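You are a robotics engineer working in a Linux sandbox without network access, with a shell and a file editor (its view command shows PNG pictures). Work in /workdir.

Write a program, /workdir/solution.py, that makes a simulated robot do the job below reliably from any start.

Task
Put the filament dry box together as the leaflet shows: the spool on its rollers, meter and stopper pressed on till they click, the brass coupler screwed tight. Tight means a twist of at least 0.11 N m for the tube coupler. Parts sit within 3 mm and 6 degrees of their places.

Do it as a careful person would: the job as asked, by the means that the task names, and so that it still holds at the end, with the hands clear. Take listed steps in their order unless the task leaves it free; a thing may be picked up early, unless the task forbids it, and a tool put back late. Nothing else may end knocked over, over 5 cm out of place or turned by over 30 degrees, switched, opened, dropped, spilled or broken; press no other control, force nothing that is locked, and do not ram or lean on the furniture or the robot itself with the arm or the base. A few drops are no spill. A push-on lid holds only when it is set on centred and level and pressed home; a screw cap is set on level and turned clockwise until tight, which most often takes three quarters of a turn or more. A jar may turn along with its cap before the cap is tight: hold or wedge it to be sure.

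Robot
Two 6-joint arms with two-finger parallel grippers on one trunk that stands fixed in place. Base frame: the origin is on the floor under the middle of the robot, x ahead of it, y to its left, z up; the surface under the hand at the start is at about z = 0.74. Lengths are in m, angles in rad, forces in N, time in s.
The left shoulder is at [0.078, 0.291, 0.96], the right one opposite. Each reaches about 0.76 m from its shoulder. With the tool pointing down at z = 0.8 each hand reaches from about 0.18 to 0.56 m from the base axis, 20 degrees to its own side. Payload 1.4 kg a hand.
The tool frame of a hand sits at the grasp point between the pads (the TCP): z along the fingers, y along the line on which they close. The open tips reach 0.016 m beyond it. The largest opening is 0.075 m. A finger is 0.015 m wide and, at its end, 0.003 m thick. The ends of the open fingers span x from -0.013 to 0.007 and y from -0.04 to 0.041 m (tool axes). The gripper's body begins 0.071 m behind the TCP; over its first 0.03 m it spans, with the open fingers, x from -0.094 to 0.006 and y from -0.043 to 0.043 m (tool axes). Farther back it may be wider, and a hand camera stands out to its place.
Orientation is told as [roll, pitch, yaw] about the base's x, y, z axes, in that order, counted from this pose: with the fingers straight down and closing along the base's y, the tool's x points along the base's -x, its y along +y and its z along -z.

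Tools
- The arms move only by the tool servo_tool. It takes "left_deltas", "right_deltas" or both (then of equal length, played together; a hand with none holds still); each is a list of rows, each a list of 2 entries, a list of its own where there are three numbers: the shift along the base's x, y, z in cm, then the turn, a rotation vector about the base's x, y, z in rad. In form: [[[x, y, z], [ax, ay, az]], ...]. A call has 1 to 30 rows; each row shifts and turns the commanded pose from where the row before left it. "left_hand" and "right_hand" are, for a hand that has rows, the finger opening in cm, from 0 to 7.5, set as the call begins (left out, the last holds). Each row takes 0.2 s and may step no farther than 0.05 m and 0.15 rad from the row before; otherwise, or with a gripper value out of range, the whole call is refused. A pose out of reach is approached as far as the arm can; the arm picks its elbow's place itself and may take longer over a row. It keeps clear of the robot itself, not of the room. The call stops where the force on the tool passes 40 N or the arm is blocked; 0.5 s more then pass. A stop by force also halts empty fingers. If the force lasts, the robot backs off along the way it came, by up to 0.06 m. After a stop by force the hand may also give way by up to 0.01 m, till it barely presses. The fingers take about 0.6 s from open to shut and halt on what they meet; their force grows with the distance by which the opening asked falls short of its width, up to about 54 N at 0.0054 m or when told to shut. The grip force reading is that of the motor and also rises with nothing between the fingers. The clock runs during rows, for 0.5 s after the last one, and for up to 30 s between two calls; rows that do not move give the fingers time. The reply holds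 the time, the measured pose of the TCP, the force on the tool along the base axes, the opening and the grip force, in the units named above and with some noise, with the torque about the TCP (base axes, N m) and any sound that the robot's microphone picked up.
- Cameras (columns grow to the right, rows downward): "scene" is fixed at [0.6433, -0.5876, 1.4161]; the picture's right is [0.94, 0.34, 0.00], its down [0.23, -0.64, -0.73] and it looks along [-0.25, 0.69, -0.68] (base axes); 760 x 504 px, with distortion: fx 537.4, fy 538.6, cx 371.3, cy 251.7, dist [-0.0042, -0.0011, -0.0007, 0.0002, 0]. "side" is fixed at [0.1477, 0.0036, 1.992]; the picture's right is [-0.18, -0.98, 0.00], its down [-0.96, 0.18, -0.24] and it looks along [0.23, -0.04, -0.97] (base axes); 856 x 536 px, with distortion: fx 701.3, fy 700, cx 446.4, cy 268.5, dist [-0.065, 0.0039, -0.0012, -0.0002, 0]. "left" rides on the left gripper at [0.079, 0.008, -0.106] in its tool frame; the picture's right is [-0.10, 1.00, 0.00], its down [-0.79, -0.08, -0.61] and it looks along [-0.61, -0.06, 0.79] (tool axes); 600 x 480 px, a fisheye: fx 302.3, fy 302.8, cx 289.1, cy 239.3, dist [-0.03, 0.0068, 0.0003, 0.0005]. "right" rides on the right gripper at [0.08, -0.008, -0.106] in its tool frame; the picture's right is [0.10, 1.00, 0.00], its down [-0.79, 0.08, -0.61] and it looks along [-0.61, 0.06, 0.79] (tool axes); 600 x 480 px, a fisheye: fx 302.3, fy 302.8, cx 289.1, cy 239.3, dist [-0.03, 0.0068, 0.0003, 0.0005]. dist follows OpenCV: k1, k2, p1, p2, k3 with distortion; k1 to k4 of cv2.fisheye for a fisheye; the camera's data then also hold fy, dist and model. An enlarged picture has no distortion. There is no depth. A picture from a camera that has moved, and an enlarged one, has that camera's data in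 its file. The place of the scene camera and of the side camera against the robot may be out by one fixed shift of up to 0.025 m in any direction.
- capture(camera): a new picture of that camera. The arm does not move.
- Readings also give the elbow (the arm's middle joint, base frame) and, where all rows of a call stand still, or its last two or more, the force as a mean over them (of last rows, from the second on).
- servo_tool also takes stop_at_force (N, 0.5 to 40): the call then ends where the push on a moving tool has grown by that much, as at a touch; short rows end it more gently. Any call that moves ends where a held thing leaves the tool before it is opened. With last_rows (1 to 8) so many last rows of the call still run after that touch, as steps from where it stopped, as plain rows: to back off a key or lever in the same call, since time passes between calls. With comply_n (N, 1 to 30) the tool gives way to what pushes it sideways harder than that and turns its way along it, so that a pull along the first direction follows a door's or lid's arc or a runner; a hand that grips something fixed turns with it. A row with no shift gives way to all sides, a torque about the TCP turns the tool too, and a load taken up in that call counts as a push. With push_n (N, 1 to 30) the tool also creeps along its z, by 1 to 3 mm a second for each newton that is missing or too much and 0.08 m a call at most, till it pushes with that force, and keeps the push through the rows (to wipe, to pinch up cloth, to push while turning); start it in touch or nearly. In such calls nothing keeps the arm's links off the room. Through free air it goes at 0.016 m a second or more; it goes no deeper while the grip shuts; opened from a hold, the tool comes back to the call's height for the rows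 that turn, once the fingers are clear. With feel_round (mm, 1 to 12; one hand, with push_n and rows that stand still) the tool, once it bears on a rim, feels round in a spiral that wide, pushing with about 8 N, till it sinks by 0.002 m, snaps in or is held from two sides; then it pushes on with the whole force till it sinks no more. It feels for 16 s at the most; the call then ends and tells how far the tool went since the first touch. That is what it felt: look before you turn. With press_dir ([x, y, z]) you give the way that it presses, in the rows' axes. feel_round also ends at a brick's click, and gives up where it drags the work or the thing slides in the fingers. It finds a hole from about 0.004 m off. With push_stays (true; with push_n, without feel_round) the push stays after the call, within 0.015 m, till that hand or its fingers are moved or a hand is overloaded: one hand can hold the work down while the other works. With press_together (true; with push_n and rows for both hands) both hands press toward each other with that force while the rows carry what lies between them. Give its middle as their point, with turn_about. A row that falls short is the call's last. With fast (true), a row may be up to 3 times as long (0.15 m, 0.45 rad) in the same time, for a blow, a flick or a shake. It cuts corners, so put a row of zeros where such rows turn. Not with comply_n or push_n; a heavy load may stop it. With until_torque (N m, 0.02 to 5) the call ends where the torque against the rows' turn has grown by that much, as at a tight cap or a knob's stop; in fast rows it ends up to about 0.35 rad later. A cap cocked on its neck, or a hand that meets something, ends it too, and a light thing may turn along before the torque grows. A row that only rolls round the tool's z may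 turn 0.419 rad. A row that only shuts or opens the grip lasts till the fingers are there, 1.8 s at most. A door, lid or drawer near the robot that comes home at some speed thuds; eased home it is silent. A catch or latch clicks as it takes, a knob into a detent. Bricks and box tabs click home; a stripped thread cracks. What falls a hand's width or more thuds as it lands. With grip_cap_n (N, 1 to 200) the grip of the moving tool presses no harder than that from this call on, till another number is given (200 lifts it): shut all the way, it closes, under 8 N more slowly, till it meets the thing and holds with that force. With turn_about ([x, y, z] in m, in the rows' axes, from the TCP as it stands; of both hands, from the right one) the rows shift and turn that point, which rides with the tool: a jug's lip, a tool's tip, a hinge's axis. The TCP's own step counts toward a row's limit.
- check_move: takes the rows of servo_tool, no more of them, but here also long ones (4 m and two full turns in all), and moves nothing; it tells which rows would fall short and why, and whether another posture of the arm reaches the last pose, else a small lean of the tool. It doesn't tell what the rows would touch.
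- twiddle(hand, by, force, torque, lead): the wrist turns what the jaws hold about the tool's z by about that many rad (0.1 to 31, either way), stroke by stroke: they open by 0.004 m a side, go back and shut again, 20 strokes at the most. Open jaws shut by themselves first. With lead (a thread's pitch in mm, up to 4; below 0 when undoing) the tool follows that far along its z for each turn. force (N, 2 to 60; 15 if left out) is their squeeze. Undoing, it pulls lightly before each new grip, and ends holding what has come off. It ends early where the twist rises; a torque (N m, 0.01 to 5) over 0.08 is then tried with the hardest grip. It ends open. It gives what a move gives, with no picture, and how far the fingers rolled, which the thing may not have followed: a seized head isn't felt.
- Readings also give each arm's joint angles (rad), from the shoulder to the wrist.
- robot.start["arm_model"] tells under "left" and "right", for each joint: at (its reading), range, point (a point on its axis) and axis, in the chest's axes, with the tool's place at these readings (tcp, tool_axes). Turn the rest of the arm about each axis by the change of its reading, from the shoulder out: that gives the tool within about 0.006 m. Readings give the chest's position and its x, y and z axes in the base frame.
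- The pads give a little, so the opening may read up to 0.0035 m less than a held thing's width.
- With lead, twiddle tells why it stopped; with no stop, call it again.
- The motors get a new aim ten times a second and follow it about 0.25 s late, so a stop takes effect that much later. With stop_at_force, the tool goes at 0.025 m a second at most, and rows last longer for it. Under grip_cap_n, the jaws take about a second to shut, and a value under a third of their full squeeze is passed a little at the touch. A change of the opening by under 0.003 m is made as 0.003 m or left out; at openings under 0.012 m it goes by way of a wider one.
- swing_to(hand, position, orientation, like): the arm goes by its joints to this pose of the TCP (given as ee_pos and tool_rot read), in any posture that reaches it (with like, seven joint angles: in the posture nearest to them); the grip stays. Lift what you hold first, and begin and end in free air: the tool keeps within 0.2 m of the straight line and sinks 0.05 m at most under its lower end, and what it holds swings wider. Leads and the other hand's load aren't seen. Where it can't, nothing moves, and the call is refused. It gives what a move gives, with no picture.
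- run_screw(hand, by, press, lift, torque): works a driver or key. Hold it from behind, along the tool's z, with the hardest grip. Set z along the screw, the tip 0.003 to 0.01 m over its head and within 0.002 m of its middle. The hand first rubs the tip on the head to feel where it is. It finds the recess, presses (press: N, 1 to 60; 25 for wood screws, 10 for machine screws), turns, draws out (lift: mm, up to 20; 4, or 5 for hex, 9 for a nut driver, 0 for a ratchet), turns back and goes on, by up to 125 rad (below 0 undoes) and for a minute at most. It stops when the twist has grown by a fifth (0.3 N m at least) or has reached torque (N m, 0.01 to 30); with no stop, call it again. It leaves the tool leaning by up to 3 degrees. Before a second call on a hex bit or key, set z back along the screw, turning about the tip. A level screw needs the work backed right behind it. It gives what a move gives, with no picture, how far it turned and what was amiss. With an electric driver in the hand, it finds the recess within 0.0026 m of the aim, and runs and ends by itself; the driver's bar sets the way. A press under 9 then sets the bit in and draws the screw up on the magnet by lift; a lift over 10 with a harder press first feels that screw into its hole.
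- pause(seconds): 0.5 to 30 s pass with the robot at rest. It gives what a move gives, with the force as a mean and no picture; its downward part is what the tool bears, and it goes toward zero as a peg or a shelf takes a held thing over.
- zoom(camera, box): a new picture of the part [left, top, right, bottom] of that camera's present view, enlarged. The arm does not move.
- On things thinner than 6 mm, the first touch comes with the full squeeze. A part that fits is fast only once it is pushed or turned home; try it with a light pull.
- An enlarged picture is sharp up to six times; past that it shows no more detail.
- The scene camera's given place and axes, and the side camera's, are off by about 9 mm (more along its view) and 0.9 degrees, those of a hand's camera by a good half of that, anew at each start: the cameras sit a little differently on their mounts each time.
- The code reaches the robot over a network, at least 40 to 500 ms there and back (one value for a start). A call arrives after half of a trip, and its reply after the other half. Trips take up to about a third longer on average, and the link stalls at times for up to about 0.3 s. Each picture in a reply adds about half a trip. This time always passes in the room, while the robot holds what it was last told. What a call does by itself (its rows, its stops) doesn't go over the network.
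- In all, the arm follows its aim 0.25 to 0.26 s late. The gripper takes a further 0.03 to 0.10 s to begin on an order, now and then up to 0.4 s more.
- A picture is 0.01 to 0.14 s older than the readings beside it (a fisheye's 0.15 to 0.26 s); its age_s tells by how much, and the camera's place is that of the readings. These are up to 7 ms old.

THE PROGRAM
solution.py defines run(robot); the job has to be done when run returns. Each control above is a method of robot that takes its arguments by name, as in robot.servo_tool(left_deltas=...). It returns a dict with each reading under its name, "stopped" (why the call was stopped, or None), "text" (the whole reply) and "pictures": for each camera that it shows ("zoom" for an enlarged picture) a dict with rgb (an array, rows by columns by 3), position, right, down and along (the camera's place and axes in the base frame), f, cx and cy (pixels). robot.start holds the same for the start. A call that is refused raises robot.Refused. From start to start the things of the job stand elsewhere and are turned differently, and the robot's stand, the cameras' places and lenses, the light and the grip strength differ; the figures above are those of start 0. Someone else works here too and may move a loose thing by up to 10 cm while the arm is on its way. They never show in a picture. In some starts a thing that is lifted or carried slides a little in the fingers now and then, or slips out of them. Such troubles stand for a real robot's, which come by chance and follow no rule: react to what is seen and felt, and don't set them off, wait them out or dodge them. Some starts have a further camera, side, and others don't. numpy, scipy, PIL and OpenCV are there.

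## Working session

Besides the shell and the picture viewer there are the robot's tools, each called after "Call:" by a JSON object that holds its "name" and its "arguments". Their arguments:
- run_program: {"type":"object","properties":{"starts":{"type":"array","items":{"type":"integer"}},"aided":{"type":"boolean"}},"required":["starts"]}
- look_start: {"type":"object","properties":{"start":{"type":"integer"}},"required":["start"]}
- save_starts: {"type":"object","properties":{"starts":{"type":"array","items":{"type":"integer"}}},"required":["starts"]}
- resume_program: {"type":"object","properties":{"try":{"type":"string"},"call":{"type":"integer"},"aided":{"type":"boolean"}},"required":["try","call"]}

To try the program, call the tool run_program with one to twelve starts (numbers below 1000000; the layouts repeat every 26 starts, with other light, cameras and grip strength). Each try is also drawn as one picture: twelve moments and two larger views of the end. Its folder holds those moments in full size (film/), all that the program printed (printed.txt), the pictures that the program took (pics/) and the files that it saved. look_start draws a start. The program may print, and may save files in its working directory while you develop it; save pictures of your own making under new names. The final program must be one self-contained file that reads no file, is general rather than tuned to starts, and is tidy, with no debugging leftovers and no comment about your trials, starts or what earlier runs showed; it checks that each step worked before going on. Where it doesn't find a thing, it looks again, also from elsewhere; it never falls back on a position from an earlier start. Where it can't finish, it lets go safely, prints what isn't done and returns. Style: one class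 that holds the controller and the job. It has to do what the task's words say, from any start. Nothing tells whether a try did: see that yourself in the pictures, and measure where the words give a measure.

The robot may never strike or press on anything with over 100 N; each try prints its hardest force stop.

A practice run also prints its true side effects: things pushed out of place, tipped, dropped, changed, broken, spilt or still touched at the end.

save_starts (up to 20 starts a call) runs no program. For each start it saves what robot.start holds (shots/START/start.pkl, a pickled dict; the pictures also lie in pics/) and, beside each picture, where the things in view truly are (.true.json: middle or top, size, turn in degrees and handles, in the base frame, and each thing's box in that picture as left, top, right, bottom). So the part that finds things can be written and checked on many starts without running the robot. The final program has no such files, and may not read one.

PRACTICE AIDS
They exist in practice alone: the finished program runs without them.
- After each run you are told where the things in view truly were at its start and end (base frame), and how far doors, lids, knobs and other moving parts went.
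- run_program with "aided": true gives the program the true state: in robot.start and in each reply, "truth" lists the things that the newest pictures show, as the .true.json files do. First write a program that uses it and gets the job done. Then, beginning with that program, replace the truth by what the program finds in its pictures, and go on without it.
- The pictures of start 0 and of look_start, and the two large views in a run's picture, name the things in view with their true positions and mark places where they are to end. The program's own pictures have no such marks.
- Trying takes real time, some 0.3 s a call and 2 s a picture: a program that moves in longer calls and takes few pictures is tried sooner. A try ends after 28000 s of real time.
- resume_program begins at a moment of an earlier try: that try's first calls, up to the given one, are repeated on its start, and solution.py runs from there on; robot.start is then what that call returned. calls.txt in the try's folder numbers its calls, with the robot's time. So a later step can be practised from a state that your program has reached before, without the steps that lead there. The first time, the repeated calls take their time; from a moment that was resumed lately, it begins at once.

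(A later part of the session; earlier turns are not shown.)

```bash
cd /workdir; cat src/h_survey.py; cat dev/devjob.py
```

```text
    def others(self, thing):
        """The shapes and poses of all things but one."""
        return [(other.kind.shape, other.pose) for other in self.things.values() if other is not thing]

    def shift_to(self, thing, frame):
        """Note a new pose of a thing, and so of the parts that sit on it."""
        for rider in self.things.values():
            if rider.carrier is thing:
                self.shift_to(rider, frame @ inverse(thing.pose) @ rider.pose)
        thing.pose = frame

    def close_up(self, arm, thing, margin=0.012):
        model = thing.kind.shape
        return self.look_at(arm, carry(thing.pose, model.centre), 0.42 * length(model.high - model.low) + margin)

    def refit(self, thing, view, spread=(0.003, 0.04)):
        """Refine a thing's pose from one view; returns False if the view shows that it is not there.

        Where it fits poorly, poses round about are tried as well.
        """
        attempt = functools.partial(fit, thing.kind.shape, views=[view], count=int(400 + 5000 * thing.kind.size), others=self.others(thing))
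        found = attempt(thing.pose, spread=np.repeat(spread, 3), reaches=(6, 4, 2, 1, 0.7))
        tilt = min(0.1, 0.006 / thing.kind.size)
        for bearing in np.arange(8) * 135 * DEG:
            if found.support < CLEAR and found.seen > GLIMPSE:
                guess = nudged(thing.pose, np.r_[turn(Z * bearing) @ X * 0.008, 0, 0, 0] + self.random.normal(size=6) * np.repeat([0.002, tilt], 3))
                other = attempt(guess, spread=np.repeat([0.005, tilt], 3), reaches=(9, 6, 4, 2, 1, 0.7))
                if other.support > 1.25 * found.support + 0.03 and other.seen > GLIMPSE:
                    found = other
        if found.support >= SURE:
            self.shift_to(thing, found.pose)
        return found.support >= SURE or found.seen <= GLIMPSE

    # ------------------------------------------------------------ finding things

    def viewpoints(self, arm, points, distances, count=2500):
        """Random free postures in which the hand's camera looks down at one of the points, with the camera's poses."""
        draw = self.random.uniform
        targets = points[self.random.integers(len(points), size=count)]
        bearing = np.arctan2(targets[:, 1] - arm.foot[1, 3], targets[:, 0] - arm.foot[0, 3])
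        tools = (spins(Z, bearing) @ spins(Y, draw(-0.8, 0.3, count)) @ spins(X, draw(-0.4, 0.4, count))
                 @ spins(Z, draw(-1.9, 1.9, count)) @ spin(Y * np.pi))
        rays = sight_lines(arm.lens, draw((0.3, 0.15), (0.7, 0.4), (count, 2)) * arm.size) * draw(*distances, (count, 1))
        tools[:, :3, 3] = targets - (tools[:, :3, :3] @ carry(arm.mount, rays)[..., None])[..., 0]
        joints = joints_for(arm, tools)
        good = (joint_room(joints) > 0.07) & (tools[:, 2, 3] > 0.83)
        good[good] = arm_clearance(arm, joints[good], self.balls_of(arm, OPEN), self.obstacles()) > PADDING
        return joints[good], tools[good] @ arm.mount

    def sight_quality(self, arm, cameras, points):
        """For each camera pose, how well it shows each point: 0 if hidden, 1 from straight above at 0.3 m."""
        pixels = np.clip(project(arm.lens, carry_each(np.linalg.inv(cameras), points)), 0, arm.size - 1).astype(int)
        solids = [solid for solid in self.obstacles() if all(solid is not space for space in self.unseen)]
        offsets = cameras[:, None, :3, 3] - points
        steep = unit(offsets)[..., 2]
        return (arm.sight[pixels[..., 1], pixels[..., 0]] * in_sight(cameras[:, None, :3, 3], points, solids)
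                * (steep > 0.6) * steep * 0.3 / length(offsets))

    def vantage(self, arm, spots, wanted, distances, bonus=None):
        """Go where the hand's camera best shows the wanted spots; returns how much each is wanted after that."""
        joints, cameras = self.viewpoints(arm, spots[wanted > 0.3 * np.median(wanted)], distances)
        quality = self.sight_quality(arm, cameras, spots)
        gain = quality @ wanted
        gain = gain / max(gain.max(initial=0), 1e-9) - 0.1 * np.abs(joints - arm.joints).max(1)
        for best in np.argsort(-gain - (bonus(joints, cameras) if bonus else 0))[:5]:
            with contextlib.suppress(NoWay):
                self.travel(arm, joints[best], OPEN)
                return wanted * (1 - 0.6 * np.minimum(quality[best], 1))
        raise NoWay(f"no place for the {arm.name} hand to look from")

    def survey(self):
        """Look over the table with both hands, learn the arms' errors from the base, and find every thing."""
        spots, wanted = spots_in(np.array([[0.19, -0.55], [0.7, 0.41]]), 0.05), 1.0
        for arm in self.arms[::-1]:
            self.choose(arm)
            arm.sight = cv2.erode(open_sight(self.picture(arm)), np.ones((25, 25)), borderValue=0)
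            own_side, own_fingers = np.where(spots[:, 1] * arm.side > -0.17, 1, 0.05), []
            for step in range(12):
                known = [s.joints for s in self.sightings if s.arm is arm]
                if len(known) >= 6 and step >= 7:
                    break
                bonus = functools.partial(self.new_look_at_base, arm, known) if len(known) < 6 else None
                wanted = self.vantage(arm, spots, wanted * own_side, (0.33, 0.47), bonus) / own_side
                if step < 2:
                    own_fingers.append(self.picture(arm, [190, 160, 390, 360]))
                    self.sight_fingers(arm, own_fingers)
                self.views.append(self.picture(arm))
                self.sight_base(self.views[-1])
            self.park(arm)
            self.views = [self.posed(view) for view in self.views]
            self.identify("hood")
        if "base" not in self.things:
            raise Trouble("the base was not found")
        for name in ("leaflet", "spool", "basket", "meter", "stopper", "coupler", "roller 1", "roller 2", "cartridge 1", "cartridge 2", "board"):
            self.identify(name)
        self.board, self.unseen = self.things.pop("board"), []

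    def new_look_at_base(self, arm, known, joints, cameras):
        """What it is worth to see the base from postures unlike the known ones."""
        base = self.things.get("base")
        outline = carry(base.pose if base else standing([0.46, -0.04, BOARD]), block((-0.1, 0.1), (-0.05, 0.05), (0.031,)))
        novelty = np.min([length((joints - q) * [2, 1, 1, 1, 2, 0.6]) for q in known] + [np.full(len(joints), 1.5)], 0)
        return self.sight_quality(arm, cameras, outline).all(1) * (0.3 + 0.5 * novelty)

    def identify(self, name):
        """Take the best candidate in the survey's views for a thing."""
        kind = KINDS[name.split()[0]]
        self.things.pop(name, None)
        found = candidates(kind, self.views, WORK_AREA, [TABLE + 0.003 * (kind.size < LARGE)], self.things.values())
        if found:
            self.things[name] = Record(name=name, kind=kind, pose=found[0].pose, carrier=None, fast=False)
            self.orient(self.things[name], self.views)

    def orient(self, thing, views):
        """Tell which way round the meter lies: its display is blank in the lower left corner."""
        if thing.kind.name == "meter":
            corner, lighter = block(np.linspace(-11, -4, 8), np.linspace(-6, -2.5, 4), (8,)) * MM, 0
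            for view in best_views(views, carry(thing.pose, thing.kind.core), self.others(thing), 3):
                pixels = project(view.lens, carry(inverse(view.pose) @ thing.pose, [corner, corner * [-1, -1, 1]]))
                blank, written = cv2.remap(blurred(view, 0.7), pixels.astype(np.float32), None, cv2.INTER_LINEAR).mean((1, 2))
                lighter += blank - written
            thing.pose = thing.pose @ spin(Z * np.pi * (lighter < 0))

    def find(self, thing):
        """Look for a thing that isn't where it was: round that place first, then all over the table."""
        kind, place, views = thing.kind, thing.pose[:3, 3], []
        rest = [other for other in self.things.values() if other is not thing and not rides_on(other, thing)]
        for radius, count in ((0.14, 4), (0.24, 4), (1, 10)):
            area = np.clip([place[:2] - radius, place[:2] + radius], *WORK_AREA)
            spots = spots_in(area, min(radius / 4, 0.05))
            wanted = 1 / (0.5 + length(spots - place) / radius)
            self.unseen = [upright_box(*area.T / MM, (700, (BOARD + min(kind.size, 0.175)) / MM))]
            tops = [carry(other.pose, other.kind.shape.corners)[:, 2].max() for other in rest
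                    if other.kind.name != "leaflet" and length(other.pose[:2, 3] - place[:2]) < radius + other.kind.size / 2]
            for arm in sorted(self.arms, key=lambda arm: -arm.side * place[1])[:1 if radius < 0.2 else 2]:
                self.choose(arm)
                for _ in range(count if radius < 0.2 else count // 2):
                    wanted = self.vantage(arm, spots, wanted, (0.22, 0.33) if radius < 0.2 else (0.3, 0.45))
                    views.append(self.picture(arm))
            for top in (0, max(tops, default=0)):
                levels = np.arange(TABLE + 0.003, max(top + 0.005, BOARD), 2.5 * kind.voxel)
                found = candidates(kind, views, area, levels, rest)
                if found and found[0].score > (LIKELY if radius < 1 else 0.7 * LIKELY):
                    self.shift_to(thing, found[0].pose)
                    self.orient(thing, views)
                    self.unseen, thing.carrier = [], None
                    return
        raise Trouble(f"the {thing.name} was not found")

    def sight_base(self, view):
        """Use a view of the base, where it shows well, to refine the calibration."""
        base, arm = self.things.get("base"), view.arm
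        guesses = [base.pose] if base else []
        if not any(s.arm is arm for s in self.sightings):
            guesses += [g.pose for g in distinct(search(KINDS["base"], [view], WORK_AREA, [BOARD]), 0.04, 0.3)[:3]]
        fits = [fit(SHAPES["base"], guess, [view], [0.03] * 3 + [0.1] * 3, (25, 15, 8, 4, 2, 1, 1)) for guess in guesses]
        found = max(fits, key=lambda f: f.support, default=None)
        if found is None or found.support < 0.42 or found.seen < 0.2:
            return found
        if base is None:
            base = self.things["base"] = Record(name="base", kind=KINDS["base"], pose=found.pose, carrier=None, fast=False)
        if found.pose[:3, 0] @ base.pose[:3, 0] < 0:
            found.pose = found.pose @ spin(Z * np.pi)
        self.sightings.append(Record(arm=arm, joints=view.joints, from_tool=arm.mount @ inverse(view.pose) @ found.pose))
        errors, base.pose = calibrate(self.arms, self.sightings, base.pose)
        for each, values in zip(self.arms, errors):
            each.errors = values
        return found
"""logging subclass + checkpoints"""
from harness import *
import harness, io
class P(pickle.Pickler):
    def persistent_id(s,o):
        if isinstance(o,Record) and 'voxel' in vars(o): return o.name
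class U(pickle.Unpickler):
    def persistent_load(s,p): return KINDS[p]
def mm(v): return np.round(np.asarray(v)*1000,1)
_fit=harness.fit; LAST=[None]
def fit_logged(*a,**k):
    LAST[0]=_fit(*a,**k); return LAST[0]
harness.fit=fit_logged
_cand=harness.candidates
def cand_logged(kind,views,area,levels,things,*a):
    t0=time.process_time(); r=_cand(kind,views,area,levels,things,*a)
    print('    cand',kind.name,len(levels),'levels',f'{time.process_time()-t0:.0f}s',[(round(c.support*100),round(c.score*100),mm(c.pose[:3,3]).round().astype(int).tolist()) for c in r[:3]]); return r
harness.candidates=cand_logged
class Dev(DryBoxJob):
    verbose=1
    def log(s,*a): print(f'[{s.robot.n} {s.robot.t:.0f}s]',*a)
    def save(s,tag):
        d={k:v for k,v in vars(s).items() if k not in('robot','reply','heard','_v','_press')}
        for v in s.views: v.cache={}
        if tag!='survey': d['views']=[]
        d['_n']=s.robot.n; d['_truth']=s.robot.truth
        P(open(f'state_{tag}.pkl','wb')).dump(d); s.log('checkpoint',tag)
    @classmethod
    def resume(cls,tap,path):
        s=cls.__new__(cls); d=U(open(path,'rb')).load(); tap.n=d.pop('_n'); tap.truth={**d.pop('_truth'),**tap.truth}
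        vars(s).update(d); s.robot=tap; s.heard=''; s.reply=tap.start
        for t in s.things.values(): t.fast=getattr(t,'fast',False)
        return s
    def shot(s,tag,view,items):
        cv2.imwrite(f'o_{s.robot.n:04d}_{tag}.jpg',overlay(view,items)[...,::-1])
    def refit(s,thing,view,*a,**k):
        p=thing.pose; r=super().refit(thing,view,*a,**k); f=LAST[0]
        s.log('  refit',thing.name,f'sup {f.support:.2f} seen {f.seen:.2f} moved',mm(between(p,f.pose)))
        s.shot(thing.name.replace(' ',''),view,[(thing.kind.shape,f.pose)]); return r
    def close_up(s,*a):
        s._v=super().close_up(*a); return s._v
    def check_hold(s,arm):
        g=arm.grasp; super().check_hold(arm); f=LAST[0]
        s.log('  hold',f'open {arm.opening*1000:.1f} sup {f.support:.2f} seen {f.seen:.2f} moved',mm(between(g,arm.grasp)))
        s.shot('hold',s._v,[(arm.held.kind.shape,f.pose)])
    def off(s,arm,frame): return mm(arm.held.pose[:3,3]-frame[:3,3])
    def dip(s,arm,frame):
        super().dip(arm,frame); s.log('  dip: off',s.off(arm,frame),'rim',mm(arm.held.kind.rim))
    def bear_down(s,arm,point):
        s._press=(true_tool(arm),point); r=super().bear_down(arm,point); s._press=None; return r
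    _press=None
    def send(s,arm,*a,**k):
        r=super().send(arm,*a,**k)
        if s._press:
            T,p=s._press; N=true_tool(arm); s.log('   press',mm(carry(N,p)-carry(T,p)),mm(between(T,N)[3:]),'F',arm.force,'T',mm(arm.torque),'lead',mm(arm.command-arm.joints).round())
        return r
    def drive(s,arm,*a,**k):
        p=true_tool(arm); r=super().drive(arm,*a,**k)
        if 'until_torque' in k: s.log('  stroke',r,mm(between(p,true_tool(arm))),'F',arm.force,'T',mm(arm.torque),s.tr())
        return r
    def tr(s):
        T=s.robot.truth; return [(T[n][0]['yaw'],T[n][0]['centre'][2]) for n in('coupler','hood') if n in T]
    def install(s,thing):
        super().install(thing); s.log('PLACED',thing.name,s.truth_rel(thing.kind.name))
    def settle(s,arm,goal,point=PAD,*a,**k):
        n=s.robot.n; fl=k.get('fall',Z)
        def e():
            d=carry(goal,point)-carry(true_tool(arm),point); d[:2]-=fl[:2]/fl[2]*d[2]; return mm(np.r_[d,between(true_tool(arm),goal)[3:]])
        e0=e()
        super().settle(arm,goal,point,*a,**k); s.log('  settle',e0[:3],'->',e(),s.robot.n-n,'steps')
    def find(s,thing):
        s.log('FIND',thing.name,mm(thing.pose[:3,3])); super().find(thing); s.log('  found',mm(centre_of(thing)),'z-axis',thing.pose[:3,2].round(2).tolist(),[(t['centre'],t['tilt']) for t in s.robot.truth.get(thing.kind.name,[])])
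    def grasp(s,plan):
        thing=plan.thing; t=thing.pose@plan.grip; s.log('TAKE',thing.name,plan.arm.name,f'cost {plan.cost:.2f} width {plan.width*1000:.0f} tilt {np.arccos(-t[2,2])/DEG:.0f} to {plan.carrier.name}'); super().grasp(plan)
    def lower(s,arm,frame,*a):
        n=s.robot.n; super().lower(arm,frame,*a); s.log('  lower: off',s.off(arm,frame),'F',arm.force,s.robot.n-n,'steps')
    def read(s,reply):
        super().read(reply); s.watch()
        t=reply.get('text','')
        if reply.get('stopped') or 'heard' in t or 'out of reach' in t: s.log('  !!',[l.replace('; the commanded pose is now the measured one','.') for l in t.split('\n') if not l.startswith(('left_','right_','chest','t:','left joints','right joints'))])
    def watch(s):
        old=getattr(s,'_seen',None) or {}; s._seen={k:[np.array(t['centre']) for t in v] for k,v in s.robot.truth.items()}
        busy=[a.held.kind.name for a in s.arms if a.held is not None]; last=getattr(s,'_busy',{}); last.update({b:s.robot.n for b in busy}); s._busy=last
        for k,v in s._seen.items():
            for p in v:
                if k in old and len(old[k])==len(v) and s.robot.n-last.get(k,-9)>1 and min(length(p-o) for o in old[k])>0.006: s.log('  MOVED',k,'to',mm(p),'from',[mm(o).tolist() for o in old[k]])
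    def truth_rel(s,name):
        T=s.robot.truth; b=T['base'][0]; B=standing(np.array(b['centre'])-[0,0,.0145],b['yaw']*DEG)
        return [(mm(carry(inverse(B),t['centre'])).tolist(),t['yaw']-b['yaw'],t['tilt']) for t in T.get(name,[])]
def start(robot,state=None):
    sys.stdout=open('log.txt','w',buffering=1)
    tap=Tap(robot); return Dev.resume(tap,state) if state else Dev(tap)
```

```bash
cd /workdir; cat src/d_arms.py; grep -n "^def \|^class " src/a_geometry.py src/b_fit.py src/c_models.py src/f_search.py; sed -n '/^def fit/,$p' src/b_fit.py
```

```text
# ---------------------------------------------------------------- kinematics

# Joint axes and their offsets from the joint before: swivel, shoulder, elbow, wrist pitch, wrist side, roll.
LINKS = ((Z, (0, 0, 0)), (Y, (0.02, 0, 0)), (Y, (0, 0, 0.264)), (Y, (-0.06, 0, 0.245)), (-X, (0, 0, 0.074)), (Z, (0, 0, 0)))
TOOL_OFFSET = np.array([0.044, 0, 0.1663])
UPPER_ARM, FOREARM, ELBOW_CRANK = 0.264, np.hypot(0.245, 0.06), np.arctan2(0.06, 0.245)
JOINT_LOW = np.array([-2.2, -1.0, ELBOW_CRANK + 0.25, -1.535, -1.535, -2.059])
JOINT_HIGH = np.array([2.2, 2.05, 2.9, 1.535, 1.535, 2.059])
FRICTION_LAG = np.array([10, 24, 15, 13, 16, 14]) * 1e-3      # how far a joint trails its command
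STIFFNESS = np.array([80, 80, 80, 12, 10, 10])               # N m per rad
BACKLASH = np.array([3.3, 0, 0, 0, 2.1, 1.5]) * 1e-3
# Expected size of an arm's errors: joint zeros, sag, the foot's pose, the tool's pose.
ERROR_SPREAD = np.repeat([0.03, 0.04, 0.007, 0.012, 0.002, 0.005], [6, 4, 3, 3, 3, 3])


def link_frames(joints):
    """Frames of the six links and of the tool, relative to the arm's foot; joints may be a stack."""
    frames = [np.eye(4)]
    for k, (axis, offset) in enumerate(LINKS):
        frames.append(frames[-1] @ shift(offset) @ spins(axis, joints[..., k]))
    return frames[1:] + [frames[-1] @ shift(TOOL_OFFSET)]


def solve_joints(tool):
    """Joint angles for tool poses relative to the arm's foot (nan where out of reach)."""
    x, z = tool[..., :3, 0], tool[..., :3, 2]
    wrist = tool[..., :3, 3] - TOOL_OFFSET[0] * x - TOOL_OFFSET[2] * z
    swivel = np.arctan2(wrist[..., 1], wrist[..., 0])
    level = np.swapaxes(spins(Z, swivel)[..., :3, :3], -1, -2)
    x, z, wrist = (np.moveaxis((level @ v[..., None])[..., 0], -1, 0) for v in (x, z, wrist))
    pitch, side = np.arctan2(z[0], z[2]) % (2 * np.pi), np.arcsin(np.clip(z[1], -1, 1))
    out = wrist[0] - LINKS[1][1][0] - LINKS[4][1][2] * np.sin(pitch)
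    up = wrist[2] - LINKS[4][1][2] * np.cos(pitch)
    cosine = (out ** 2 + up ** 2 - UPPER_ARM ** 2 - FOREARM ** 2) / (2 * UPPER_ARM * FOREARM)
    bend = np.where(np.abs(cosine) < 1, np.arccos(np.clip(cosine, -1, 1)), np.nan)
    shoulder = np.arctan2(out, up) - np.arctan2(FOREARM * np.sin(bend), UPPER_ARM + FOREARM * np.cos(bend))
    roll = np.arctan2(x[1] * np.cos(side) - (x[0] * np.sin(pitch) + x[2] * np.cos(pitch)) * np.sin(side),
                      x[0] * np.cos(pitch) - x[2] * np.sin(pitch))
    elbow = bend + ELBOW_CRANK
    return np.stack([swivel, shoulder, elbow, pitch - shoulder - elbow, side, roll], -1)


def joint_errors(errors, joints):
    """How far the links stand from their readings: zero offsets, and sag in proportion to gravity's lever."""
    slopes = np.cumsum(joints[..., 1:4], -1) - [0, ELBOW_CRANK, 0]
    levers = np.cumsum((np.sin(slopes) * [UPPER_ARM, FOREARM, 0.14])[..., ::-1], -1)[..., ::-1]
    sideways = -0.07 * np.sin(joints[..., 4:5]) * np.cos(slopes[..., 2:])
    still = np.zeros_like(sideways)
    return errors[:6] + np.concatenate([still, errors[6:9] * levers, -errors[9] * sideways, still], -1)


def true_frames(arm, joints, errors=None):
    """Where the links and the tool of an arm really are, by its calibration."""
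    errors = arm.errors if errors is None else errors
    frames = [nudged(arm.foot, errors[10:16]) @ f for f in link_frames(joints + joint_errors(errors, joints))]
    return frames[:-1] + [frames[-1] @ nudged(np.eye(4), errors[16:])]


def true_tool(arm, joints=None):
    return true_frames(arm, arm.joints if joints is None else joints)[-1]


def joints_for(arm, tool):
    """The joint angles at which the tool really has the given poses."""
    ideal = solve_joints(inverse(nudged(arm.foot, arm.errors[10:16])) @ tool @ inverse(nudged(np.eye(4), arm.errors[16:])))
    return ideal - joint_errors(arm.errors, ideal - arm.errors[:6])


def joint_room(joints):
    """Distance from the nearest joint limit, negative where a pose is out of reach."""
    return np.nan_to_num(np.minimum(joints - JOINT_LOW, JOINT_HIGH - joints).min(-1), nan=-1)


def tool_slopes(arm, joints, point):
    """Motion of a point that rides with the tool, and the tool's turn, per joint angle."""
    frames = true_frames(arm, joints)
    axes = [frame[:3, :3] @ axis for frame, (axis, _) in zip(frames, LINKS)]
    return np.array([np.r_[np.cross(axis, point - frame[:3, 3]), axis] for frame, axis in zip(frames, axes)]).T


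def calibrate(arms, sightings, landmark):
    """Errors of the arms, and the pose of a landmark, that best explain how the hand cameras saw it."""
    size = len(ERROR_SPREAD)
    state = np.concatenate([arm.errors for arm in arms] + [np.zeros(6)])
    level = between(landmark, standing([*landmark[:2, 3], BOARD], heading(landmark)))
    expected = np.r_[np.zeros(size * len(arms)), level]
    spread = np.concatenate([ERROR_SPREAD] * len(arms) + [[1, 1, 0.003, 0.012, 0.012, 1]])

    def gaps(values):
        place, result = nudged(landmark, values[-6:]), np.zeros((len(sightings), 6))
        for k, arm in enumerate(arms):
            own = [i for i, s in enumerate(sightings) if s.arm is arm]
            if own:
                tools = true_frames(arm, np.array([sightings[i].joints for i in own]), values[k * size:(k + 1) * size])[-1]
                seen = tools @ np.array([sightings[i].from_tool for i in own])
                result[own] = np.c_[seen[:, :3, 3] - place[:3, 3], turn_of(seen @ inverse(place))]
        return result / np.repeat([0.0009, 0.004], 3)

    for _ in range(4):
        now = gaps(state)
        weight = np.repeat(1 / (1 + (now ** 2).sum(1) / (4 * np.median((now ** 2).sum(1)) + 12)), 6)
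        slopes = np.stack([(gaps(state + 1e-6 * e) - now).ravel() for e in np.eye(len(state))], 1) / 1e-6
        state = state - np.linalg.solve(slopes.T @ (slopes * weight[:, None]) + np.diag(spread ** -2),
                                        slopes.T @ (now.ravel() * weight) + (state - expected) / spread ** 2)
    return [state[k * size:(k + 1) * size] for k in range(len(arms))], nudged(landmark, state[-6:])


# ---------------------------------------------------------------- clearance

FAR = 0.03              # clearances beyond this are not told apart
BODY_MARGIN = 0.009     # what the robot keeps between an arm and its body
FOREARM_BALLS = np.array([(-0.06, 0, 0.1), (-0.06, 0, 0.17), (-0.06, 0, 0.245)])
WRIST_BALLS = np.array([(0, 0, 0.04), (-0.06, 0, 0.074)])


def box(frame, half_sizes):
    return Record(frame=frame, half=np.array(half_sizes, float), round=False)


def drum(frame, radius, half_height):
    return Record(frame=frame, half=np.array([radius, radius, half_height], float), round=True)


def upright_box(x, y, z):
    """A box from three (low, high) pairs in mm."""
    limits = np.array([x, y, z]) * MM
    return box(shift(limits.mean(1)), np.diff(limits)[:, 0] / 2)


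def upright_drum(radius, z, centre=(0, 0)):
    return drum(shift(np.array([*centre, np.mean(z)]) * MM), radius * MM, (z[1] - z[0]) / 2 * MM)


# The robot's stand, its mast, and the feet of the arms with their plates.
BODY = [upright_box((-100, 160), (-420, 420), (790, 855)), upright_drum(45, (850, 1600), (-30, 0)),
        *[upright_drum(65, (850, 1050), (60, y)) for y in (-300, 300)],
        *[upright_box((-100, 80), (y - 105, y + 105), (850, 878)) for y in (-300, 300)]]


def placed(solids, frame):
    return [Record(frame=frame @ solid.frame, half=solid.half, round=solid.round) for solid in solids]


def distance_to(solid, points):
    """Signed distance from points to a box or drum."""
    local = carry(inverse(solid.frame), points)
    if solid.round:
        beyond = np.stack([length(local[..., :2]), np.abs(local[..., 2])], -1) - solid.half[1:]
    else:
        beyond = np.abs(local) - solid.half
    return length(np.maximum(beyond, 0)) + np.minimum(beyond.max(-1), 0)


def clearance(balls, radii, solids):
    """For each set of balls (sets, balls, 3), the least gap to the solids."""
    gaps = np.full(balls.shape[:2], FAR)
    x, y, z = (np.ascontiguousarray(balls[..., k]) for k in range(3))
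    for solid in solids:
        centre, extent = solid.frame[:3, 3], np.abs(solid.frame[:3, :3]) @ solid.half + FAR
        near = np.nonzero((np.abs(z - centre[2]) < extent[2] + radii) & (np.abs(x - centre[0]) < extent[0] + radii)
                          & (np.abs(y - centre[1]) < extent[1] + radii))
        gaps[near] = np.minimum(gaps[near], distance_to(solid, balls[near]) - radii[near[1]])
    return gaps.min(1)


def in_sight(eyes, points, solids):
    """Whether the lines from eyes to points pass the solids' bounding boxes."""
    free = np.ones(np.broadcast(eyes, points).shape[:-1], bool)
    for solid in solids:
        start, end = carry(inverse(solid.frame), eyes), carry(inverse(solid.frame), points)
        planes = np.array([(side * solid.half - start) / (end - start + 1e-9) for side in (-1, 1)])
        free &= np.maximum(planes.min(0).max(-1), 0) > np.minimum(planes.max(0).min(-1), 1)
    return free


def hand_balls(opening):
    """Balls (x, y, z, radius) in the tool frame that fill the hand; the farther from the tips, the more padded."""
    balls = [(90, 0, -132, 30)] + [(x, 0, -122, 14) for x in (0, 20, 40, 60)] + [(-44, 0, z, 38) for z in (-105, -135, -165)]
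    balls += [(x, y, -76, 18) for x in (-84, -57, -31, -4) for y in (-40, -13, 13, 40)]
    for z, back, thickness, count in ((14.5, -5.5, 3, 3), (9, -10, 4, 4), (2, -17, 5, 4), (-6, -24, 7, 4), (-16, -34, 10, 4),
                                      (-28, -53, 15, 4), (-40, -78, 21, 5), (-55, -97, 29, 5)):
        radius = thickness / 2
        balls += [(x, side * (opening / 2 / MM + radius), z, radius + max(0, -z) / 20)
                  for x in np.linspace(back + radius, 6.5 - radius, count) for side in (-1, 1)]
    return np.array(balls) * MM


def arm_clearance(arm, joints, balls, solids):
    """Least gap between the solids and an arm whose tool carries the given balls, for a stack of joint angles.

    The robot keeps clear of its own body by its readings, so that has to be allowed for as well.
    """
    def gaps(errors, solids):
        frames = true_frames(arm, joints, errors)
        centres = np.concatenate([carry_each(frames[-1], balls[:, :3]), carry_each(frames[2], FOREARM_BALLS),
                                  carry_each(frames[3], WRIST_BALLS)], 1)
        return clearance(centres, np.r_[balls[:, 3], [0.05] * 5], solids)

    return np.minimum(gaps(arm.errors, solids), gaps(0 * arm.errors, BODY) - BODY_MARGIN)


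def strides(start, end, size):
    """Evenly spaced joint angles from just after start to end, no joint moving by more than size at a time."""
    count = max(1, int(np.ceil(np.abs(end - start).max() / size)))
    return start + (end - start) * (np.arange(1, count + 1) / count)[:, None]
src/a_geometry.py:20:def turn(vector):
src/a_geometry.py:25:def turn_of(matrix):
src/a_geometry.py:30:def pose(rotation=np.eye(3), position=(0, 0, 0)):
src/a_geometry.py:36:def shift(vector):
src/a_geometry.py:40:def spin(vector):
src/a_geometry.py:44:def inverse(frame):
src/a_geometry.py:48:def carry(frame, points):
src/a_geometry.py:52:def carry_each(frames, points):
src/a_geometry.py:57:def spins(axis, angles):
src/a_geometry.py:65:def unit(vector):
src/a_geometry.py:69:def length(vector):
src/a_geometry.py:73:def nudged(frame, step):
src/a_geometry.py:78:def between(start, end):
src/a_geometry.py:83:def swing(start, end):
src/a_geometry.py:89:def heading(frame, axis=0):
src/a_geometry.py:93:def standing(position, yaw=0.0):
src/a_geometry.py:97:def lean(frame):
src/a_geometry.py:104:def lens_pose(picture):
src/a_geometry.py:109:def project(lens, points):
src/a_geometry.py:125:def sight_lines(lens, pixels):
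src/b_fit.py:33:def wood_tone(rgb):
src/b_fit.py:46:def likeness(tones, paint):
src/b_fit.py:54:def blurred(view, sigma):
src/b_fit.py:63:def block(x, y, z):
src/b_fit.py:67:def lathe(profile, centre=(0, 0), sides=36):
src/b_fit.py:73:def slab(half_x, half_y, corner, heights):
src/b_fit.py:80:def shape(*solids):
src/b_fit.py:101:def cast(model, origin, directions):
src/b_fit.py:117:def first_hits(eye, rays, others):
src/b_fit.py:128:def hidden(eye, points, others):
src/b_fit.py:133:def in_picture(view, points, border=3):
src/b_fit.py:143:def visible_edges(model, frame, view, grain, count, others=()):
src/b_fit.py:169:def match_edges(edges, frame, view, reach):
src/b_fit.py:203:def edge_gaps(edges, matches, frame, view):
src/b_fit.py:209:def fit(model, start, views, spread, reaches=(8, 4, 2, 1, 1), count=500, prior=None, others=()):
src/c_models.py:4:def base_shape():
src/c_models.py:18:def hood_shape():
src/c_models.py:31:def both_ends(*solids):
src/c_models.py:35:def basket_shape():
src/c_models.py:74:def fingers_shape(opening):
src/f_search.py:9:def spots_in(area, spacing):
src/f_search.py:13:def open_sight(view):
src/f_search.py:25:def depth_map(view, others):
src/f_search.py:34:def colour_volumes(views, paints, axes):
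src/f_search.py:52:def templates(name, rest):
src/f_search.py:72:def concordance(volume, cells, shares, size):
src/f_search.py:83:def search(kind, views, area, levels):
src/f_search.py:104:def distinct(guesses, apart, turned=np.pi):
src/f_search.py:116:def best_views(views, points, others, count):
src/f_search.py:133:def candidates(kind, views, area, levels, things, tries=16):
def fit(model, start, views, spread, reaches=(8, 4, 2, 1, 1), count=500, prior=None, others=()):
    """Pose of a shape that lays its edges on those in the views.

    spread is the uncertainty of the prior pose (start, unless given) as six standard deviations or as a covariance;
    reaches are the search widths in mm. The result's support is the share of the expected edges that was found.
    """
    prior = start if prior is None else prior
    spread = np.asarray(spread, float)
    stiffness = np.diag(spread ** -2) if spread.ndim == 1 else np.linalg.inv(spread)
    frame, found, normal = start, [], stiffness
    for reach in np.array(reaches) * MM:
        found, independent = [], 60 * min(1.0, MM / reach)
        for view in views:
            pixel = length(carry(frame, model.centre) - view.pose[:3, 3]) / view.lens["f"]
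            edges = visible_edges(model, frame, view, max(1.3 * pixel, 0.12 * reach, 0.3 * MM), count, others)
            if len(edges.points) >= 8:
                found.append((edges, match_edges(edges, frame, view, reach), view, max(0.2 * reach, 0.5 * pixel)))
        for _ in range(4):
            normal, pull = stiffness.copy(), stiffness @ between(frame, prior)
            for edges, matches, view, sigma in found:
                gaps = edge_gaps(edges, matches, frame, view)
                slopes = np.stack([gaps - edge_gaps(edges, matches, nudged(frame, 1e-5 * e), view) for e in np.eye(6)], 1) / 1e-5
                weight = matches.score / (1 + (gaps / (1.5 * sigma)) ** 2) / sigma ** 2 * independent / count
                normal += slopes.T @ (slopes * weight[:, None])
                pull += slopes.T @ (gaps * weight)
            frame = nudged(frame, np.linalg.solve(normal, pull))
    hits = [m.score * (np.abs(edge_gaps(e, m, frame, v)) < max(2 * sigma, 0.5 * MM)) for e, m, v, sigma in found]
    hits = np.concatenate(hits) if hits else np.zeros(0)
    return Record(pose=frame, support=hits.sum() / (len(hits) + 0.04 * count), seen=len(hits) / count,
                  covariance=np.linalg.inv(normal), found=found)
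```

```bash
cd /workdir; cat bak/sol_probe_screw.py; grep -n "stroke\|PROBE\|!!" runs/022_start12/log.txt | tail -30 | cut -c1-260; echo; grep -n "stroke\|PROBE\|!!" runs/020_start22/log.txt | tail -20 | cut -c1-260
```

```text
import sys; sys.path.insert(0,'/workdir/dev')
from devjob import *
class X(Dev):
    def screw(s,arm):
        r=super().screw(arm)
        if r:
            s.log('PROBE',s.reply['text'][-400:])
            s.grip(arm,0,grip_cap_n=50); s.relax(arm); axis=shift(arm.held.pose[:3,3]); T=true_tool(arm); q=arm.joints; c=arm.command
            for k in range(1,19):
                goal=c+joints_for(arm,axis@spin(-Z*k*0.014)@inverse(axis)@T)-joints_for(arm,T)
                s.send(arm,[goal]*3); s.log('  probe',k*14,'turned',mm(between(T,true_tool(arm))[5]),'T',mm(arm.torque).round(),s.tr())
                if 'crack' in s.heard: break
        return r
def run(robot):
    sys.stdout=open('log.txt','w',buffering=1)
    job=X(Tap(robot))
    try:
        job.survey(); job.save('survey')
        for n in ("roller 1","roller 2","cartridge 1","cartridge 2","spool","hood","stopper","meter","coupler"): job.install(job.things[n])
        for a in job.arms: job.park(a)
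    except Exception: traceback.print_exc(file=sys.stdout)
    finally: job.robot.save(); job.save('end')
137:[250 519s]   !! ['heard: snap']
159:[283 586s]   !! ['heard: snap']
185:[328 673s]   stroke False [   2.6    0.3   -0.3   -7.8    4.4 -861.4] F [-4.6 -1.8 -1.1] T [-10.  60.  60.] [(-149.0, 0.909), (-63.0, 0.837)]
187:[333 689s]   stroke False [    3.6     2.     -0.8   -11.3     5.2 -1037.6] F [-4.3 -1.7  0.1] T [-20. 110.  60.] [(152.0, 0.909), (-63.0, 0.837)]
189:[338 706s]   stroke False [    3.5     1.5    -0.8    -3.2     7.6 -1044.6] F [-4.3 -1.2 -0. ] T [-40.  30.  60.] [(93.0, 0.909), (-63.0, 0.837)]
191:[343 722s]   stroke False [    4.3     1.5    -0.5    -2.2     7.9 -1044.6] F [-4.4 -1.5  0. ] T [-20.  80. 110.] [(33.0, 0.909), (-62.0, 0.838)]
193:[348 738s]   stroke False [    4.4     1.8    -1.     -7.8     8.3 -1043.9] F [-4.9 -1.8 -0.1] T [10. 40. 90.] [(-27.0, 0.908), (-63.0, 0.837)]
195:[353 756s]   stroke False [    5.      1.4    -0.8    -0.5     9.6 -1043.8] F [-3.8 -1.2  0.1] T [-20.  60.  50.] [(-87.0, 0.908), (-63.0, 0.837)]
197:[358 772s]   stroke False [    4.      1.3    -0.6     3.7    14.1 -1045.1] F [-4.9 -0.9  0.3] T [-10. -40.  70.] [(-146.0, 0.908), (-63.0, 0.837)]
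199:[363 788s]   stroke False [    4.      1.5    -1.     -3.9     9.8 -1036.9] F [-4.6 -1.7  0.1] T [-30.  40. 110.] [(154.0, 0.908), (-63.0, 0.837)]
201:[368 805s]   stroke False [    4.      1.5    -0.4    -5.5    11.2 -1045. ] F [-3.5 -1.1  0.1] T [-60.  30.  60.] [(94.0, 0.908), (-63.0, 0.837)]
203:[373 821s]   stroke False [    3.7     1.7    -0.9    -5.      5.8 -1044.5] F [-4.5 -1.5  0.1] T [ 0. 50. 90.] [(34.0, 0.908), (-63.0, 0.838)]
205:[378 838s]   stroke False [    4.1     1.4    -0.5     1.5    13.4 -1045.1] F [-3.8 -1.2  0. ] T [-60.  70.  50.] [(-26.0, 0.907), (-63.0, 0.837)]
207:[383 854s]   stroke False [    4.7     1.6    -0.6    -5.     13.7 -1041.3] F [-4.9 -1.3  0.1] T [20. 80. 90.] [(-86.0, 0.907), (-63.0, 0.837)]
209:[388 870s]   stroke False [    4.      1.8    -1.     -3.2     7.4 -1048.6] F [-4.7 -1.7 -0.3] T [-10.  40.  70.] [(-146.0, 0.907), (-63.0, 0.837)]
211:[393 887s]   stroke False [    4.2     1.5    -0.8    -0.9    10.4 -1046.8] F [-4.1 -1.6 -0.3] T [-20.  70.  80.] [(154.0, 0.907), (-63.0, 0.838)]
213:[400 907s]   stroke False [    3.5     1.4    -0.4    -4.8    12.3 -1048.2] F [-4.3 -1.3 -0.2] T [-30.  60.  80.] [(94.0, 0.907), (-63.0, 0.838)]
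215:[406 924s]   stroke False [    4.      1.5    -1.     -4.5    12.7 -1034.2] F [-4.5 -1.4 -0. ] T [-30. 100.  60.] [(35.0, 0.906), (-63.0, 0.837)]
217:[411 940s]   stroke False [    3.9     1.5    -0.6    -4.2     7.1 -1048.6] F [-4.6 -1.3 -0.1] T [30. 90. 70.] [(-26.0, 0.906), (-63.0, 0.838)]
219:[416 956s]   stroke False [    4.      1.9    -1.     -4.1     9.7 -1034.9] F [-4.3 -1.3 -0.2] T [-10.  20. 210.] [(-85.0, 0.906), (-63.0, 0.837)]
221:[421 972s]   !! ['stopped in row 21 (right hand): the held thing left the tool.']
282:[463 1065s]   !! ['stopped in row 15 (right hand): the held thing left the tool.']

143:[283 451s]   !! ['heard: snap']
211:[372 577s]   !! ['heard: snap']
```

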